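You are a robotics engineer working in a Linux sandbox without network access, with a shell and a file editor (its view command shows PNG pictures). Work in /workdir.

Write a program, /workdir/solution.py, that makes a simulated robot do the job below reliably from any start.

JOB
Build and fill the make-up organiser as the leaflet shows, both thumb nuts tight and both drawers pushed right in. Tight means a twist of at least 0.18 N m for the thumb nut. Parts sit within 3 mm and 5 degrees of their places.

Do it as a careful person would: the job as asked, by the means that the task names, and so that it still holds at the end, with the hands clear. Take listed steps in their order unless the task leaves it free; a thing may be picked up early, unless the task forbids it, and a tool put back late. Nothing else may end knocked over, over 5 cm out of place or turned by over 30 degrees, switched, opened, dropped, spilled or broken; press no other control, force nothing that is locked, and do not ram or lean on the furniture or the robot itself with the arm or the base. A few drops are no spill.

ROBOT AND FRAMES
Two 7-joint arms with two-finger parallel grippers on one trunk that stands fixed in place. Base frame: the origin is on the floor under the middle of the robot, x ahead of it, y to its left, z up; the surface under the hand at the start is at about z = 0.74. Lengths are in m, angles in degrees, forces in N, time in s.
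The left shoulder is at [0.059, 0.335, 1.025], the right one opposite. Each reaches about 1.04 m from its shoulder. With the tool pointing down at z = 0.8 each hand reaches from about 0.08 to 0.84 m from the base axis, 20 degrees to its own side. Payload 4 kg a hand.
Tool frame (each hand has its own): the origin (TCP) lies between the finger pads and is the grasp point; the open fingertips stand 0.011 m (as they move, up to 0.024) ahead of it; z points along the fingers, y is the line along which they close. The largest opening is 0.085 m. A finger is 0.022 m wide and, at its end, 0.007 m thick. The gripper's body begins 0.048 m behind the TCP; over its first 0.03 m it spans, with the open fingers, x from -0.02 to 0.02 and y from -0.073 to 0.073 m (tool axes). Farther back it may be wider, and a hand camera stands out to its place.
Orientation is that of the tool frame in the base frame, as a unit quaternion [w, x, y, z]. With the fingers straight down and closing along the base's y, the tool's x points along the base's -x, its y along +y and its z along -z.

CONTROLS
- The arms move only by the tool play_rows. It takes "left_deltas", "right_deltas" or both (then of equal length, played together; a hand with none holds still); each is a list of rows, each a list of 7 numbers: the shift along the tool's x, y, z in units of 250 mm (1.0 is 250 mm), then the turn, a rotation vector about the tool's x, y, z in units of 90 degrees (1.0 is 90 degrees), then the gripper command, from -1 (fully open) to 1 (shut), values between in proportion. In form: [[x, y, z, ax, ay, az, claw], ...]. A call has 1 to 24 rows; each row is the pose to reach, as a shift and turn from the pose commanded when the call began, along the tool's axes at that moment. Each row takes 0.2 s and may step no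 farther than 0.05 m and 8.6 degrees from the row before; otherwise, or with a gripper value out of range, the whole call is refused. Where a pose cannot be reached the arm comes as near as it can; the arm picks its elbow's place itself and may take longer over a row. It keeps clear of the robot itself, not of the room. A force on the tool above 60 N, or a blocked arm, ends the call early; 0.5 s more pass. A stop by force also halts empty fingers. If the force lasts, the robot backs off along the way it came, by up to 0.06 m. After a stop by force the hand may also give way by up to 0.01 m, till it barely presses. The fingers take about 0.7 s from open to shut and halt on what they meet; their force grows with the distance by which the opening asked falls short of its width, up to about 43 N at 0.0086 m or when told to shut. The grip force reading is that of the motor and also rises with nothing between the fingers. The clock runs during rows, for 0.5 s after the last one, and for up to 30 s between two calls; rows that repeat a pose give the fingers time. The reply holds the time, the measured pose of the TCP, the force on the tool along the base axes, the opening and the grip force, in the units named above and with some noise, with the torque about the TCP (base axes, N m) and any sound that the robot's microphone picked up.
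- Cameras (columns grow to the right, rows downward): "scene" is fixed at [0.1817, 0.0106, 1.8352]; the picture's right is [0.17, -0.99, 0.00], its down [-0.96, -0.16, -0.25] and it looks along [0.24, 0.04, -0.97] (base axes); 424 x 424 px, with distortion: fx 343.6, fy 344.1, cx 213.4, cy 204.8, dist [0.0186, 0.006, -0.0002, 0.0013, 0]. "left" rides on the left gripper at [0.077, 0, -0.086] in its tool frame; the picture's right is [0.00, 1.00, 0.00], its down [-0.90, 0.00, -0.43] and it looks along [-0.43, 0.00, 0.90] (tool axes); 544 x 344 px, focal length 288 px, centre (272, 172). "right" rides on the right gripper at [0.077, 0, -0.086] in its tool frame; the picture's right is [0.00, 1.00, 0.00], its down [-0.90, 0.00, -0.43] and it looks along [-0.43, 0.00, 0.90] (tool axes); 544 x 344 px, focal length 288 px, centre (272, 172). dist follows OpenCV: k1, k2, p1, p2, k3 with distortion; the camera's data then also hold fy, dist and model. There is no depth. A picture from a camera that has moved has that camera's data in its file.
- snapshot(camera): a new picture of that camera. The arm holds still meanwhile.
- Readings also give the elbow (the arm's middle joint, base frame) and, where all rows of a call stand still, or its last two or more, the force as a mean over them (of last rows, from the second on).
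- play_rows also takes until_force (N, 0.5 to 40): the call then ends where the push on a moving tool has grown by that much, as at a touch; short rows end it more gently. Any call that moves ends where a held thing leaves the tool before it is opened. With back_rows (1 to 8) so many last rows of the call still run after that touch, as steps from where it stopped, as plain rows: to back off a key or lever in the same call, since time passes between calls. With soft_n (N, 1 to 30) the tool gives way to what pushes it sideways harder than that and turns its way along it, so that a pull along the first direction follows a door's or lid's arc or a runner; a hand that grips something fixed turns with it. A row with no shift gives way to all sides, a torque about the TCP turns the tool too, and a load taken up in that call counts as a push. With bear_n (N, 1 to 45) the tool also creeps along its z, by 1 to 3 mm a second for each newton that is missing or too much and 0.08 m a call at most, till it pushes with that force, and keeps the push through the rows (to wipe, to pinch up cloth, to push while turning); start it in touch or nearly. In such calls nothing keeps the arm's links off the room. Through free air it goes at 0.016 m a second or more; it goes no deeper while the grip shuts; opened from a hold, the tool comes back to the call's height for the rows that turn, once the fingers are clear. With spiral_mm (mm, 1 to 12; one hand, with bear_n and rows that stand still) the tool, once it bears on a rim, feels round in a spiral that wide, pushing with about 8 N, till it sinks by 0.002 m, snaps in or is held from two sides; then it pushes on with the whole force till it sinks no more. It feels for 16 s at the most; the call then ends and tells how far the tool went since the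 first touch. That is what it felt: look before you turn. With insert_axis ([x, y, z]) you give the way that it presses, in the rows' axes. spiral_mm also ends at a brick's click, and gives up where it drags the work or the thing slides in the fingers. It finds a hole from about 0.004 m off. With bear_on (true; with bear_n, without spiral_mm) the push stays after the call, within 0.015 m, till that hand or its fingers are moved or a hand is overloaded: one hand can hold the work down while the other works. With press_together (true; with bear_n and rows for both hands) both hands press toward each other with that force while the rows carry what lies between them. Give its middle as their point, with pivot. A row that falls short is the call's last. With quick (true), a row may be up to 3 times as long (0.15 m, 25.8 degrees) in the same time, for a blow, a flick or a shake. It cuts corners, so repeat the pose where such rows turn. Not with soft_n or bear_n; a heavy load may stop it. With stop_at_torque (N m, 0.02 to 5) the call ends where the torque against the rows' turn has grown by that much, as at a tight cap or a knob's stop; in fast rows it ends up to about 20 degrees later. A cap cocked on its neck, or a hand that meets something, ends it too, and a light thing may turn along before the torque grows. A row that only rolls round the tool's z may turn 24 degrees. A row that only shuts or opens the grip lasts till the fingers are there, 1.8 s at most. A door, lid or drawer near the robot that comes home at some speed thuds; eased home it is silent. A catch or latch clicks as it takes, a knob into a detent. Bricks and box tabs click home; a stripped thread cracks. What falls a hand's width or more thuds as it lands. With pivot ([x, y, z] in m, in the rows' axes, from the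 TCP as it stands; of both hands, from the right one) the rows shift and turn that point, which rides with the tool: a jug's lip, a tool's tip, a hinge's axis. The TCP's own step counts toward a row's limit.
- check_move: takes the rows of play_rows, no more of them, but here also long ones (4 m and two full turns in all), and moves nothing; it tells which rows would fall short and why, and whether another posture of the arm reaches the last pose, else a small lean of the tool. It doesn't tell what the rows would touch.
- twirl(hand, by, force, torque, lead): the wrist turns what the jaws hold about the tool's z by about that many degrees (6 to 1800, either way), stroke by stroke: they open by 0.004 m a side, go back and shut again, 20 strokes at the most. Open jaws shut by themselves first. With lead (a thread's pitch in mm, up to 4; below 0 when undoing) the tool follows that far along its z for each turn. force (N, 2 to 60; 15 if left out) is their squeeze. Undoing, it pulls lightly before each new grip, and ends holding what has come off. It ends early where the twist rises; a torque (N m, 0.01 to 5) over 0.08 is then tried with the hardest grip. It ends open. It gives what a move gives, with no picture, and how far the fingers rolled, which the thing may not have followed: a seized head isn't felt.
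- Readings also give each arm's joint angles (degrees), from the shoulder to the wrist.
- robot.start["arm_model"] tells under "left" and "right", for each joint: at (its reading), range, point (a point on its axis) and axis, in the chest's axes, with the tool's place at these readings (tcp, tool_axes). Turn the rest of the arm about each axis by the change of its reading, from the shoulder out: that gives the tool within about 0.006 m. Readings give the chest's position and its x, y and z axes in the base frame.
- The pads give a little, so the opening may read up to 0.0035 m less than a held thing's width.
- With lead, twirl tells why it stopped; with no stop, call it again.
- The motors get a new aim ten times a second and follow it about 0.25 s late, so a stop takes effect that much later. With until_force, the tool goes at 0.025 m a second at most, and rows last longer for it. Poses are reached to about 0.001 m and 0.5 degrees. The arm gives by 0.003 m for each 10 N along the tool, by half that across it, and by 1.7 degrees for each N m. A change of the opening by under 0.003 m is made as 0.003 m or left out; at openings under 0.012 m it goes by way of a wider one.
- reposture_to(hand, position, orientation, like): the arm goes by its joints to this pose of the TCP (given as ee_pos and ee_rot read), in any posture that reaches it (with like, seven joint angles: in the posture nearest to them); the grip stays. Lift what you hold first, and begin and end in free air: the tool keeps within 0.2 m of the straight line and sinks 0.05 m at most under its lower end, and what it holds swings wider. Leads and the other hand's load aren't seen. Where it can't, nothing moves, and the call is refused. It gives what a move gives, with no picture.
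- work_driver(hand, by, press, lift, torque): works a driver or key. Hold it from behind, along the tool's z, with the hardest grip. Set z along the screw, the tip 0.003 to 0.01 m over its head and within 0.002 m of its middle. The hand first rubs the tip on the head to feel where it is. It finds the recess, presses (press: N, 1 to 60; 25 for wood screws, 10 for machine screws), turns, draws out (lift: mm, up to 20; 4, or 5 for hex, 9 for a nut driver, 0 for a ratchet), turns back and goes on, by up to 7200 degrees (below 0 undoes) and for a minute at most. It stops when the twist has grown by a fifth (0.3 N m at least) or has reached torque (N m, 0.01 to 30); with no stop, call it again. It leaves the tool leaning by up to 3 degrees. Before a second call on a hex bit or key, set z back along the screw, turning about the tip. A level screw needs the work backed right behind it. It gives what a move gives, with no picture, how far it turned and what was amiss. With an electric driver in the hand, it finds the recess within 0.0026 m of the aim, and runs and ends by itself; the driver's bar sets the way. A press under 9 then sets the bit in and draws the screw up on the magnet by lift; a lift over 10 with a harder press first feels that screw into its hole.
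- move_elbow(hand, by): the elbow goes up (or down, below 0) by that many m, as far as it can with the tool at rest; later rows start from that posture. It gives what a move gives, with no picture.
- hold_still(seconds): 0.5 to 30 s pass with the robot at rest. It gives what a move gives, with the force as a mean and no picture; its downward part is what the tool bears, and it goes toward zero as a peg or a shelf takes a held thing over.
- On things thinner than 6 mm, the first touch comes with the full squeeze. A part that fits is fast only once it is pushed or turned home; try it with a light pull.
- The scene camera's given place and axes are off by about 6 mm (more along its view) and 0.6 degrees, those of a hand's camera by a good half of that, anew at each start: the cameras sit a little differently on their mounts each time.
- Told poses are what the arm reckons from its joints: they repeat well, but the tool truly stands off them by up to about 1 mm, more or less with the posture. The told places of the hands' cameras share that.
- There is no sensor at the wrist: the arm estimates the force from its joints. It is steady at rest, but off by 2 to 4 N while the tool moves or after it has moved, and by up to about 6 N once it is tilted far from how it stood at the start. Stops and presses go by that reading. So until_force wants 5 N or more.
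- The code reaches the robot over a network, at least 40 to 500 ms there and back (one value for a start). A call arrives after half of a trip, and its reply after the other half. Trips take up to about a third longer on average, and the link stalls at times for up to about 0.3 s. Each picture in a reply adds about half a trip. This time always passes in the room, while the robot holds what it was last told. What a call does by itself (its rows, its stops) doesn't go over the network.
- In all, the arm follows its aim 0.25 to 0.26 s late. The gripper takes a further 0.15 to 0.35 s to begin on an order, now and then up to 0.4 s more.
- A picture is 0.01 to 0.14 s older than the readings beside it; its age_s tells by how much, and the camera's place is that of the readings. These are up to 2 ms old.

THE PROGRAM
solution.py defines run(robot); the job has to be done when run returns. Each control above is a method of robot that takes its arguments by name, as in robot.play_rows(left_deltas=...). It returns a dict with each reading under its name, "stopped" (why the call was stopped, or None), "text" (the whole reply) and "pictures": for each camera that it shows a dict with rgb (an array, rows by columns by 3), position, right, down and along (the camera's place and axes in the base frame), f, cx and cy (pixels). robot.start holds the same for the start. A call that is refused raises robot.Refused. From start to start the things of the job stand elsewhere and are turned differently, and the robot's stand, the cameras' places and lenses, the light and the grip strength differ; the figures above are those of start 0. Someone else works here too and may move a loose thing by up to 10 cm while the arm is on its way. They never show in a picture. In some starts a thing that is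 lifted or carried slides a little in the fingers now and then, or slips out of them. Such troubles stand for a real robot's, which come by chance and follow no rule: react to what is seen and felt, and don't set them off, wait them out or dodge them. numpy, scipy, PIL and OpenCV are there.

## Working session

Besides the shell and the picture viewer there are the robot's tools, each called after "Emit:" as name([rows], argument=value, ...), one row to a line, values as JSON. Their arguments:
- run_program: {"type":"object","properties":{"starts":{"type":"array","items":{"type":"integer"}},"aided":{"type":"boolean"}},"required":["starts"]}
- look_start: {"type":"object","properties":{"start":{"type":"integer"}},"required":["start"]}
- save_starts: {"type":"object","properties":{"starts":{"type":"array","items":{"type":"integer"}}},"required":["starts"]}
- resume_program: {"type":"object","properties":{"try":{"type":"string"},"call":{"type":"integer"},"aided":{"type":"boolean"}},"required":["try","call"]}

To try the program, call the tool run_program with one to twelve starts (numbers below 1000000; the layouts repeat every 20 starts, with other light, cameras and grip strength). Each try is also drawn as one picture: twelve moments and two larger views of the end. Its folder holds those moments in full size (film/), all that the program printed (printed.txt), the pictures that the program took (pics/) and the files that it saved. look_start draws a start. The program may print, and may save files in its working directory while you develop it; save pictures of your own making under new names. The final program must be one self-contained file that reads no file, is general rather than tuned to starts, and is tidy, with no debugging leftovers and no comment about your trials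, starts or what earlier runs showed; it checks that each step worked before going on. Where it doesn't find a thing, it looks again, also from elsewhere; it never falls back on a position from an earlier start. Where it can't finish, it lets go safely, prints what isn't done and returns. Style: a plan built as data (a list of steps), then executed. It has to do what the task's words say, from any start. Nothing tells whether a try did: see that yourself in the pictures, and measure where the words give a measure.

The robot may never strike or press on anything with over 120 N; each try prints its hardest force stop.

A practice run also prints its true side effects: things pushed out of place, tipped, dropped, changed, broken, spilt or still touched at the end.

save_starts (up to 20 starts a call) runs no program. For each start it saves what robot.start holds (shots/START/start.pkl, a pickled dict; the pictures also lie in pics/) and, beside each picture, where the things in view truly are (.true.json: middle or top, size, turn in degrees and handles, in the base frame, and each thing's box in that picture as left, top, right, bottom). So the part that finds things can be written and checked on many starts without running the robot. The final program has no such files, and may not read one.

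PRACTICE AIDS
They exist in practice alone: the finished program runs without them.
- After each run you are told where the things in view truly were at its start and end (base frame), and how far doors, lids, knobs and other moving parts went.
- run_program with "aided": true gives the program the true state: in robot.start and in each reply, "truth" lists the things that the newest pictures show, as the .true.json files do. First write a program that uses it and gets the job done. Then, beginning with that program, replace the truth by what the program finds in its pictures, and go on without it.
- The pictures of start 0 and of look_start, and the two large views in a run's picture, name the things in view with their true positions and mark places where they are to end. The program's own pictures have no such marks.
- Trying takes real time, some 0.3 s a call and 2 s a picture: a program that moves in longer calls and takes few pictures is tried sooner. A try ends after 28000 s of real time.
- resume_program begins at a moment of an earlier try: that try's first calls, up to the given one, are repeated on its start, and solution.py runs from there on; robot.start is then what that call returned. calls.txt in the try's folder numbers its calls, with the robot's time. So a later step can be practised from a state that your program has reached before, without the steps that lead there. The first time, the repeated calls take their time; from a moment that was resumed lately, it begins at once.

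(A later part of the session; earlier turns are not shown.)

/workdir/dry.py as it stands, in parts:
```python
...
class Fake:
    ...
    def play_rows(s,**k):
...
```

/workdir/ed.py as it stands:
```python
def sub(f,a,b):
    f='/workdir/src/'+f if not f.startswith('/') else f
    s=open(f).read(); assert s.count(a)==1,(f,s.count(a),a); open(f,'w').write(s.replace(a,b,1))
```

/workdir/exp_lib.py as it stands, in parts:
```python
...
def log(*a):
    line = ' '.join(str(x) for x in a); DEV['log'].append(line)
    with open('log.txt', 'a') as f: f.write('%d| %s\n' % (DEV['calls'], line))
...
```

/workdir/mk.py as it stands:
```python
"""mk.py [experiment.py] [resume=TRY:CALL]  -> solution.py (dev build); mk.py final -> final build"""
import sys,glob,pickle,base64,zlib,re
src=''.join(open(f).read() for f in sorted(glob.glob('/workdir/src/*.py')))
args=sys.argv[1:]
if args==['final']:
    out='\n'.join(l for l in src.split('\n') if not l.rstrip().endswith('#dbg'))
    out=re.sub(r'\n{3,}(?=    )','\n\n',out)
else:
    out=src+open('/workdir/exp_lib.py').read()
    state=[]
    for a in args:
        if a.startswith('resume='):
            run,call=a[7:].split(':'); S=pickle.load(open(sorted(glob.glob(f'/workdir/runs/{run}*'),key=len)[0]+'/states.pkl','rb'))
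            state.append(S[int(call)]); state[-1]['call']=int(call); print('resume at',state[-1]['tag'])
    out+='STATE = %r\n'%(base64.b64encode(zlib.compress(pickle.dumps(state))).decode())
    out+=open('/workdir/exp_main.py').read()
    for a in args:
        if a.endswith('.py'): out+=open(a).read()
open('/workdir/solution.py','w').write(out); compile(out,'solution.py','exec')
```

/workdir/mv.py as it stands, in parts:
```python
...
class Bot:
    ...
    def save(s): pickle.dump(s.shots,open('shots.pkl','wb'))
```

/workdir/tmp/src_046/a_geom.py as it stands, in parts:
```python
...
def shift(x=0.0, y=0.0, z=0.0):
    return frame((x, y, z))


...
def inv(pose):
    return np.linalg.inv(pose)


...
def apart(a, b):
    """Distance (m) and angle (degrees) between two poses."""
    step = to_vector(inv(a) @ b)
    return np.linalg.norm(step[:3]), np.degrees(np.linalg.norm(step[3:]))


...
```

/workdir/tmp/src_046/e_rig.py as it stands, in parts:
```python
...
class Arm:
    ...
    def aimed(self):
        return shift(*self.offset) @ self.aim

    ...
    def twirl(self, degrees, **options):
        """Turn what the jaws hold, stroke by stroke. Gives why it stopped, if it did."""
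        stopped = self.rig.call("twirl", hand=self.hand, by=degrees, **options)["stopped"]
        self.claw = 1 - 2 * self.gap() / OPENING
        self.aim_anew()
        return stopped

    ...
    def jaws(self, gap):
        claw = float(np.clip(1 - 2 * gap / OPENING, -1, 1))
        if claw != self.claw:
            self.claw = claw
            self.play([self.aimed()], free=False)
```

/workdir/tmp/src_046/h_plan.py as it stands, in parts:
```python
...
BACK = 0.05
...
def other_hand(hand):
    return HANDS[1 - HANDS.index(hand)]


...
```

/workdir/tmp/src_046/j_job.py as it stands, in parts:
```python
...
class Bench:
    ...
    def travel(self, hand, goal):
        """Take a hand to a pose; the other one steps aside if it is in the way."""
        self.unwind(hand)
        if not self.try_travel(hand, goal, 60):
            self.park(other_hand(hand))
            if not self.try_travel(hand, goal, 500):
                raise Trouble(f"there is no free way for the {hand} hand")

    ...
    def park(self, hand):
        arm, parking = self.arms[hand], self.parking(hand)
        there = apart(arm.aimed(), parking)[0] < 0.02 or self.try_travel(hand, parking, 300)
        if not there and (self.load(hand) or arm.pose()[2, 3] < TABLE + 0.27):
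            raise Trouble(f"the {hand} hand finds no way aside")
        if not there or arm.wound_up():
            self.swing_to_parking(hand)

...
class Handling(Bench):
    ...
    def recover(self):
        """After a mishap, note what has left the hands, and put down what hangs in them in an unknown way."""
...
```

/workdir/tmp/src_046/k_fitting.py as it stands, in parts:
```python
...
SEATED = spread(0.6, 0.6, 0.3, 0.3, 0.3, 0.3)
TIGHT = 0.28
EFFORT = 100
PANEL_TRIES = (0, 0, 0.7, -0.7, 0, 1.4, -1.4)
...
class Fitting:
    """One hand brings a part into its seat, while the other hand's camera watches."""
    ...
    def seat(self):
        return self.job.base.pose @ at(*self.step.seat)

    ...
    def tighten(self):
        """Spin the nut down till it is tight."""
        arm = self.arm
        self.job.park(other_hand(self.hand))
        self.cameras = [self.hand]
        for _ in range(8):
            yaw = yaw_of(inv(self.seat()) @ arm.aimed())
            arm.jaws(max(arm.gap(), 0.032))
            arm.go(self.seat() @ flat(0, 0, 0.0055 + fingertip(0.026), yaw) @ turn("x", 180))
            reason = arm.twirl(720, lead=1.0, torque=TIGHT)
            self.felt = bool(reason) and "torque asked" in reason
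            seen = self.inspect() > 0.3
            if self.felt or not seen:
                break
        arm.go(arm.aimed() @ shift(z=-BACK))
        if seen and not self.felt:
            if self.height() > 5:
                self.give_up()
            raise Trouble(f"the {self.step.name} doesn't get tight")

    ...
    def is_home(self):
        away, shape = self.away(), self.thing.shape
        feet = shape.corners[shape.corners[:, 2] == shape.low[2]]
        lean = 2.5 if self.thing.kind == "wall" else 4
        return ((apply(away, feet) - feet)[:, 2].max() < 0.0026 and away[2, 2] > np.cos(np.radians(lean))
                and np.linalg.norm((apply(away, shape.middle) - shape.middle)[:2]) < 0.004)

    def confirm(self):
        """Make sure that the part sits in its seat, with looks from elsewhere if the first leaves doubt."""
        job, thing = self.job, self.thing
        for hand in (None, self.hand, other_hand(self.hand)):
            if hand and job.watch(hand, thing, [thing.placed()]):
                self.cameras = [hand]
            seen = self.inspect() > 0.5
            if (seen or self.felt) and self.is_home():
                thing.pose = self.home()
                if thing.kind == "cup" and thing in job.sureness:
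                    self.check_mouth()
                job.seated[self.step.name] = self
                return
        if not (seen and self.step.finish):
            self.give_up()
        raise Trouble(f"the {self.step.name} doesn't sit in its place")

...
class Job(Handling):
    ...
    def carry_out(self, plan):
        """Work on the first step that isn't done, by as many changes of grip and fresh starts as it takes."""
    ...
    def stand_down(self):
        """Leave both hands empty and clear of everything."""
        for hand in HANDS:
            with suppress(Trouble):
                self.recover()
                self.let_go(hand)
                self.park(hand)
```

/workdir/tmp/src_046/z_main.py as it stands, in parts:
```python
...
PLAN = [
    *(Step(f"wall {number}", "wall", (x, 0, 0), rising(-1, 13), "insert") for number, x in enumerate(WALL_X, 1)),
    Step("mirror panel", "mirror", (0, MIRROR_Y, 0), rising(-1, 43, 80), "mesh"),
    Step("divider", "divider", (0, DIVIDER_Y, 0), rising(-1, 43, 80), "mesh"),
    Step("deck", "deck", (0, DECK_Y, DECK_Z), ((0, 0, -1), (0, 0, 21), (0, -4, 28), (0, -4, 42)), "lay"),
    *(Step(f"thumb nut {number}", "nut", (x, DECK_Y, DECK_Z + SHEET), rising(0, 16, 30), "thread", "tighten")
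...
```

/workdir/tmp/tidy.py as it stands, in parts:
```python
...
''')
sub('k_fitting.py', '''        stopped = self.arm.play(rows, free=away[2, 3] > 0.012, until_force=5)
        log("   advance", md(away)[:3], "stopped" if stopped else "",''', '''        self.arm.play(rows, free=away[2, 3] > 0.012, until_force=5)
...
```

View /workdir/tmp/m.png

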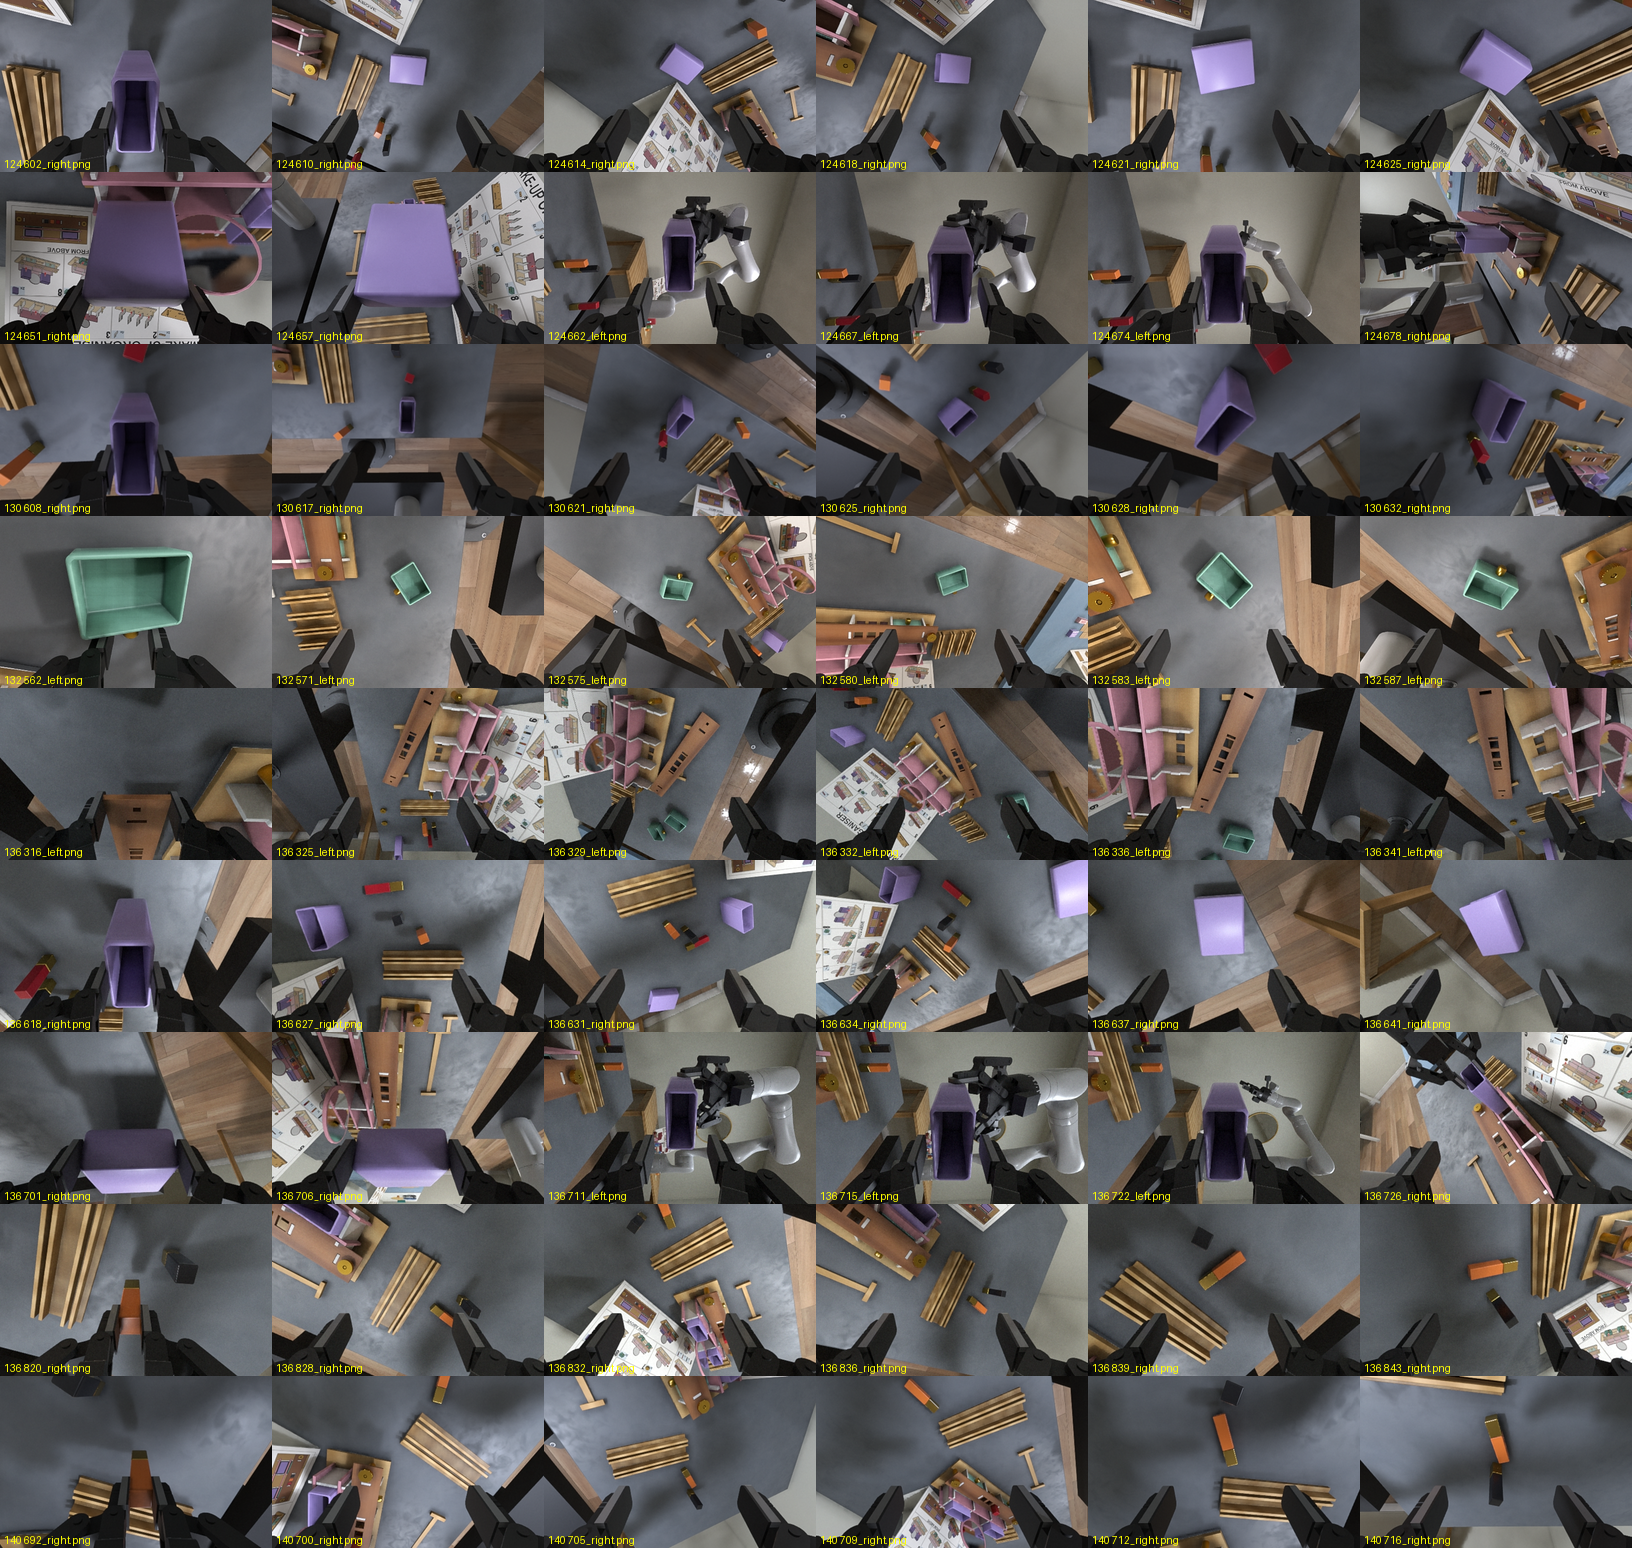

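```bash
cd /workdir && python - <<'E'
import glob,re
from PIL import Image,ImageDraw
num=lambda p:int(re.findall(r'\d+',p.split('/')[-1])[0])
S=Image.new('RGB',(200*8,200+2*126))
ps=[p for p in sorted(glob.glob('/workdir/runs/046_start138/pics/*.png'),key=num) if 445<=num(p)<=482][-8:]
for j,p in enumerate(ps):
    im=Image.open(p).convert('RGB').crop((172,140,372,340)); ImageDraw.Draw(im).text((4,186),p.split('/')[-1],fill='yellow'); S.paste(im,(200*j,0))
ps=[p for p in sorted(glob.glob('/workdir/runs/046_start128/pics/*.png'),key=num) if 458<=num(p)<=520][:16]
for j,p in enumerate(ps):
    im=Image.open(p).convert('RGB').resize((200,126),Image.LANCZOS); ImageDraw.Draw(im).text((4,112),p.split('/')[-1],fill='yellow'); S.paste(im,(200*(j%8),200+126*(j//8)))
S.save('/workdir/tmp/m.png')
E
cmp solution.py tmp/final_046.py && cmp solution.py runs/046_start140/solution.py && echo same; sed -n 1,25p solution.py; grep -n "#" solution.py | grep -v "# -----" | head
```

```text
same
"""Builds the make-up organiser and fills it, as its leaflet shows.

The hand cameras find the parts by fitting models of them to pictures. For each step of PLAN one hand fetches the
part and brings it into its seat while the other hand's camera watches; the seat is checked before the next step.
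A part that was moved, has slid or has fallen is looked for and fetched anew.
"""
from collections import Counter
from contextlib import suppress
from functools import lru_cache
from itertools import product
from typing import NamedTuple, Sequence

import cv2
import numpy as np
from scipy.spatial.transform import Rotation

MM = 0.001
HANDS = ("left", "right")
TABLE = 0.74
UP = np.array([0.0, 0.0, 1.0])


# ---------------------------------------------------------------- geometry

def rot(axis, degrees):
927:# Ranges of hue (degrees), saturation and brightness, all against the table's grey.
2842:# What stands on the table: kind, colour, and what it carries where (mm).
```

View /workdir/tmp/m.png

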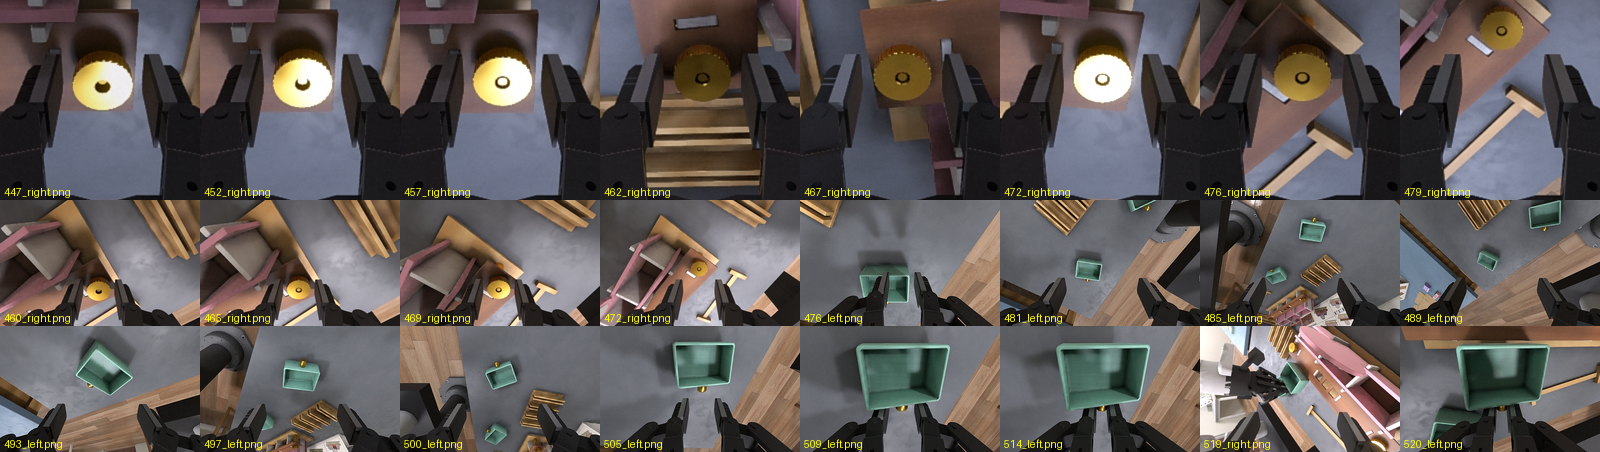

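```bash
cd /workdir && cat > solution.py <<'E'
def run(robot):
    z0 = robot.start["right_ee_pos"][2]
    for i in range(4):
        r = robot.twirl(hand="right", by=720, lead=1.0, torque=0.28)
        notes = [l for l in r["text"].split("\n") if l.strip() and not l.startswith(("left_", "right_", "chest", "clock", "left joints", "right joints"))]
        print(i, r["clock"], r["stopped"], notes, r["right_wrist_torque"], r["right_finger_gap"], r["right_ee_pos"])
        claw = 1 - 2 * r["right_finger_gap"] / 0.085
        robot.play_rows(right_deltas=[[0, 0, (r["right_ee_pos"][2] - z0) / 0.25, 0, 0, 0, claw]])
    robot.play_rows(right_deltas=[[0, 0, -0.04, 0, 0, 0, claw], [0, 0, -0.12, 0, 0, 0, claw]])
E
grep -h "twirl" runs/04[02]_*/calls.log | sed 's/.*\] //' | sed 's/[0-9.]\+/N/g' | cut -c1-200 | sort | uniq -c | sort -rn | head; grep -h "twirl" runs/040_start98/calls.log | cut -c1-420 | tail -2
```

```text
     97  ['fingers rolled: N', 'strokes: N']
     32 the twist at the wrist rose to the torque asked for ['fingers rolled: N', 'strokes: N', 'stopped: the twist at the wrist rose to the torque asked for']
548 1325.7 twirl right {'by': 720, 'lead': 1.0, 'torque': 0.28} p[530.0, -117.8, 830.3] F[-0.8, 0.6, 1.0] M[0.1, -0.21, -0.21] g0.0381/0.1 q[28, 41, 5, 90, -4, 49, -38]  ['fingers rolled: 720.0', 'strokes: 6']
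552 1340.6 twirl right {'by': 720, 'lead': 1.0, 'torque': 0.28} p[530.0, -117.7, 830.2] F[-0.4, 0.5, 0.2] M[-0.1, -0.16, -0.01] g0.0381/0.2 q[31, 41, 11, 90, -10, 50, -57] the twist at the wrist rose to the torque asked for ['fingers rolled: 12.0', 'strokes: 2', 'stopped: the twist at the wrist rose to the torque asked for']
```

Emit:
resume_program(try="046_start138", call=407)

```text
start 138: the program ran to its end; ended at 1342 s after 9 calls; force stops 0; side effects: none; picture: runs/047_start138/film.png
truly, at the start (base frame, m): organiser base middle [0.568, 0.033, 0.777], turned -93.0 degrees; stepped wall panel middle [0.666, 0.434, 0.789], turned -89.0 degrees; stepped wall panel middle [0.667, 0.392, 0.789], turned -89.0 degrees; stepped wall panel middle [0.668, 0.35, 0.789], turned -89.0 degrees; stepped wall panel middle [0.669, 0.308, 0.789], turned -89.0 degrees; slotted divider middle [0.513, -0.197, 0.785], turned 173.0 degrees; mirror panel middle [0.508, -0.24, 0.837], turned 173.0 degrees; deck board middle [0.442, 0.038, 0.753], turned -90.0 degrees; small drawer middle [0.504, 0.314, 0.759], turned -85.0 degrees; brush cup middle [0.601, -0.327, 0.789], turned -78.0 degrees; small drawer middle [0.432, 0.462, 0.759], turned 18.0 degrees; brush cup middle [0.691, 0.051, 0.789], turned 81.0 degrees; lipstick middle [0.381, -0.304, 0.781], turned -76.0 degrees; lipstick middle [0.545, -0.362, 0.781], turned -120.0 degrees; lipstick middle [0.555, -0.403, 0.781], turned -75.0 degrees; thumb nut middle [0.441, -0.317, 0.746], turned 70.0 degrees
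truly, at the end (base frame, m): organiser base middle [0.568, 0.033, 0.777], turned -93.0 degrees; stepped wall panel middle [0.575, 0.162, 0.79], turned -93.0 degrees; stepped wall panel middle [0.571, 0.076, 0.79], turned -93.0 degrees; stepped wall panel middle [0.567, -0.01, 0.79], turned -93.0 degrees; stepped wall panel middle [0.563, -0.096, 0.79], turned -93.0 degrees; slotted divider middle [0.576, 0.033, 0.793], turned 87.0 degrees; mirror panel middle [0.62, 0.03, 0.845], turned -93.0 degrees; deck board middle [0.537, 0.034, 0.799], turned -93.0 degrees; small drawer middle [0.504, 0.314, 0.759], turned -85.0 degrees; brush cup middle [0.601, -0.327, 0.789], turned -78.0 degrees; small drawer middle [0.432, 0.462, 0.759], turned 18.0 degrees; brush cup middle [0.691, 0.051, 0.789], turned 81.0 degrees; lipstick middle [0.381, -0.304, 0.781], turned -76.0 degrees; thumb nut middle [0.544, 0.187, 0.808], turned 104.0 degrees; thumb nut middle [0.53, -0.117, 0.808], turned -46.0 degrees; panel rack middle [0.511, -0.218, 0.754], turned -97.0 degrees
0 1155.8 the twist at the wrist rose to the torque asked for ['fingers rolled: 108.0', 'strokes: 4', 'stopped: the twist at the wrist rose to the torque asked for'] [-0.12, -0.25, -0.11] 0.0381 [0.5301, -0.1174, 0.8304]
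1 1195.2 the twist at the wrist rose to the torque asked for ['fingers rolled: 182.0', 'strokes: 5', 'stopped: the twist at the wrist rose to the torque asked for'] [-0.44, -0.07, -0.04] 0.0381 [0.5305, -0.1177, 0.8306]
2 1271.4 None ['fingers rolled: 394.0', 'strokes: 9'] [-0.23, 0.03, 0.0] 0.0387 [0.5303, -0.1184, 0.8306]
3 1340.0 None ['fingers rolled: 456.0', 'strokes: 8'] [-0.39, -0.27, -0.03] 0.0387 [0.5306, -0.118, 0.8302]
```

```bash
cd /workdir && cp tmp/final_046.py solution.py
```

```text
(no output)
```

```bash
cd /workdir && grep -n "^BACK" src/*.py; cat > /tmp/p3.py <<'E'
from ed import sub
sub('k_fitting.py', '''TIGHT = 0.28
''', '''TWISTS = (0.28, 0.28, 0.28, 0.28, 0.28, 0.26, 0.24, 0.24)
''')
sub('k_fitting.py', '''        """Spin the nut down till it is tight."""
        arm = self.arm
        self.job.park(other_hand(self.hand))
        self.cameras = [self.hand]
        for _ in range(8):
''', '''        """Spin the nut down till it is tight; the last twists asked are less, for fingers that slip on it."""
        arm = self.arm
        self.job.park(other_hand(self.hand))
        self.cameras = [self.hand]
        above = self.seat() @ self.symmetry @ inv(self.job.holds[self.hand].pose) @ shift(z=-BACK)
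        if apart(arm.aimed(), above)[0] > 1.5 * BACK:
            arm.jaws(0.036)
            self.job.travel(self.hand, above)
        for twist in TWISTS:
''')
sub('k_fitting.py', 'torque=TIGHT)', 'torque=twist)')
sub('k_fitting.py', '''            if (seen or self.felt) and self.is_home():''', '''            if (self.felt or seen and thing.kind != "nut") and self.is_home():''')
E
PYTHONPATH=/workdir python /tmp/p3.py; grep -n TIGHT src/*.py
cat > x13.py <<'E'

_inspect = Fitting.inspect
COUNT = [0]
def inspect(self):
    share = _inspect(self); COUNT[0] += 1
    return 0 if COUNT[0] == 3 else share
Fitting.inspect = inspect
def script(job):
    job.recover()
    try: job.carry_out(PLAN[:9]); print('done')
    except Trouble as e: log('!! FAILED', e); print(repr(e))
    job.stand_down()
E
python mk.py x13.py resume=042_start144:334
```

```text
src/h_plan.py:6:BACK = 0.05
resume at let go thumb nut 1
```

Emit:
resume_program(try="042_start144", call=334)

```text
start 144: the program ran to its end; ended at 1198 s after 88 calls; force stops 0; side effects: none; picture: runs/048_start144/film.png
truly, at the start (base frame, m): organiser base middle [0.469, 0.204, 0.777], turned -83.0 degrees; stepped wall panel middle [0.561, 0.555, 0.789], turned -77.0 degrees; stepped wall panel middle [0.571, 0.514, 0.789], turned -77.0 degrees; stepped wall panel middle [0.58, 0.473, 0.789], turned -77.0 degrees; stepped wall panel middle [0.59, 0.433, 0.789], turned -77.0 degrees; slotted divider middle [0.436, -0.046, 0.785], turned -175.0 degrees; mirror panel middle [0.439, -0.09, 0.837], turned -175.0 degrees; deck board middle [0.298, 0.187, 0.753], turned -88.0 degrees; small drawer middle [0.319, 0.444, 0.759], turned -85.0 degrees; brush cup middle [0.454, -0.241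, 0.789], turned -32.0 degrees; small drawer middle [0.337, 0.66, 0.759], turned 44.0 degrees; brush cup middle [0.576, -0.218, 0.789], turned -165.0 degrees; lipstick middle [0.231, -0.169, 0.781], turned -114.0 degrees; lipstick middle [0.376, -0.182, 0.781], turned -93.0 degrees; lipstick middle [0.329, -0.232, 0.781], turned -52.0 degrees; thumb nut middle [0.43, -0.149, 0.746], turned 4.0 degrees
truly, at the end (base frame, m): organiser base middle [0.469, 0.204, 0.777], turned -83.0 degrees; stepped wall panel middle [0.454, 0.332, 0.79], turned -83.0 degrees; stepped wall panel middle [0.465, 0.247, 0.79], turned -83.0 degrees; stepped wall panel middle [0.475, 0.161, 0.79], turned -83.0 degrees; stepped wall panel middle [0.486, 0.076, 0.79], turned -83.0 degrees; slotted divider middle [0.477, 0.205, 0.793], turned -83.0 degrees; mirror panel middle [0.521, 0.21, 0.845], turned -83.0 degrees; deck board middle [0.438, 0.2, 0.799], turned -83.0 degrees; small drawer middle [0.319, 0.444, 0.759], turned -85.0 degrees; brush cup middle [0.454, -0.241, 0.789], turned -32.0 degrees; small drawer middle [0.337, 0.66, 0.759], turned 44.0 degrees; brush cup middle [0.576, -0.218, 0.789], turned -165.0 degrees; lipstick middle [0.231, -0.169, 0.781], turned -114.0 degrees; lipstick middle [0.376, -0.182, 0.781], turned -93.0 degrees; lipstick middle [0.329, -0.232, 0.781], turned -52.0 degrees; thumb nut middle [0.42, 0.351, 0.808], turned 47.0 degrees
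done
```

```bash
cd /workdir && cp tmp/final_046.py solution.py; cut -c1-150 runs/048_start144/log.txt | grep -v "base \|measure\|refit\|advance" | head -50
```

```text
334| == checkpoint thumb nut 1 clock 668.8 real 242
338|    note twirl left None ['fingers rolled: 720.0', 'strokes: 5']
340|    inspect thumb nut 1 0.33 0.96 [ 0.12 -0.56  6.16  0.34 -0.37  0.  ]
342|    note twirl left None ['fingers rolled: 720.0', 'strokes: 5']
344|    inspect thumb nut 1 0.87 1.0 [ 0.31 -0.59  4.04  0.7  -2.2   0.  ]
346|    note twirl left None ['fingers rolled: 720.0', 'strokes: 5']
348|    inspect thumb nut 1 0.95 0 [0.96 0.34 0.16 0.1  0.04 0.  ]
351|    inspect thumb nut 1 0.92 0 [-0.12  0.17  0.01  0.09 -0.1  -0.  ]
357|    inspect thumb nut 1 0.8 0.85 [-0.19  0.32  0.42  1.41 -2.42  0.01]
361|    inspect thumb nut 1 1.0 0 [-0.47 -0.41  0.16 -0.07  0.09 -0.  ]
361| !! trouble the thumb nut 1 doesn't sit in its place
361| == checkpoint trouble clock 884.9 real 354
365|    note twirl left the twist at the wrist rose to the torque asked for ['fingers rolled: 62.0', 'strokes: 2', 'stopped: the twist at the wrist ro
367|    inspect thumb nut 1 0.96 0 [-0.   -0.54 -0.08  0.03 -0.07 -0.  ]
370|    inspect thumb nut 1 0.94 0 [-0.02 -0.35 -0.03  0.12 -0.03  0.  ]
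370| == checkpoint thumb nut 2 clock 920.2 real 369
381|    grasp left nut err [ 0.15  0.37 -0.58 -0.14  0.08 -0.11] gap 0.0248 26 [  0.     0.    26.83  46.59 173.87   0.  ]
385| == checkpoint held thumb nut 2 clock 951.5 real 380
399|    note play_rows left stopped in row 5 (left hand): the force on the tool changed by as much as was asked; the commanded pose now lies on the ro
400| == checkpoint let go thumb nut 2 clock 976.4 real 395
403|    note twirl left None ['fingers rolled: 720.0', 'strokes: 6']
405|    inspect thumb nut 2 0.3 0.98 [ 0.99 -0.    5.71 -0.2  -1.02 -0.  ]
407|    note twirl left None ['fingers rolled: 720.0', 'strokes: 6']
409|    inspect thumb nut 2 0.96 0 [-1.27  1.25  0.32 -0.06  0.01  0.  ]
411|    note twirl left None ['fingers rolled: 720.0', 'strokes: 6']
413|    inspect thumb nut 2 0.98 0 [-0.19  0.71  0.08  0.03  0.01 -0.  ]
415|    note twirl left the twist at the wrist rose to the torque asked for ['fingers rolled: 12.0', 'strokes: 2', 'stopped: the twist at the wrist ro
417|    inspect thumb nut 2 0.98 0 [-0.18 -0.34 -0.02 -0.11 -0.17 -0.  ]
420|    inspect thumb nut 2 0.98 0 [-0.36  0.35  0.06  0.09  0.02 -0.  ]
```

```bash
cd /workdir && python mk.py final && python lint.py; awk 'length>130' solution.py | wc -l; cp -r src tmp/src_049; cp solution.py tmp/final_049.py; diff tmp/final_046.py solution.py
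```

```text
UNDEFINED x top 0
UNDEFINED yaw top 0
UNDEFINED y top 0
UNDEFINED kind top 0
0
2359c2359
< TIGHT = 0.28
---
> TWISTS = (0.28, 0.28, 0.28, 0.28, 0.28, 0.26, 0.24, 0.24)
2588c2588
<         """Spin the nut down till it is tight."""
---
>         """Spin the nut down till it is tight; the last twists asked are less, for fingers that slip on it."""
2592c2592,2596
<         for _ in range(8):
---
>         above = self.seat() @ self.symmetry @ inv(self.job.holds[self.hand].pose) @ shift(z=-BACK)
>         if apart(arm.aimed(), above)[0] > 1.5 * BACK:
>             arm.jaws(0.036)
>             self.job.travel(self.hand, above)
>         for twist in TWISTS:
2596c2600
<             reason = arm.twirl(720, lead=1.0, torque=TIGHT)
---
>             reason = arm.twirl(720, lead=1.0, torque=twist)
2689c2693
<             if (seen or self.felt) and self.is_home():
---
>             if (self.felt or seen and thing.kind != "nut") and self.is_home():
```

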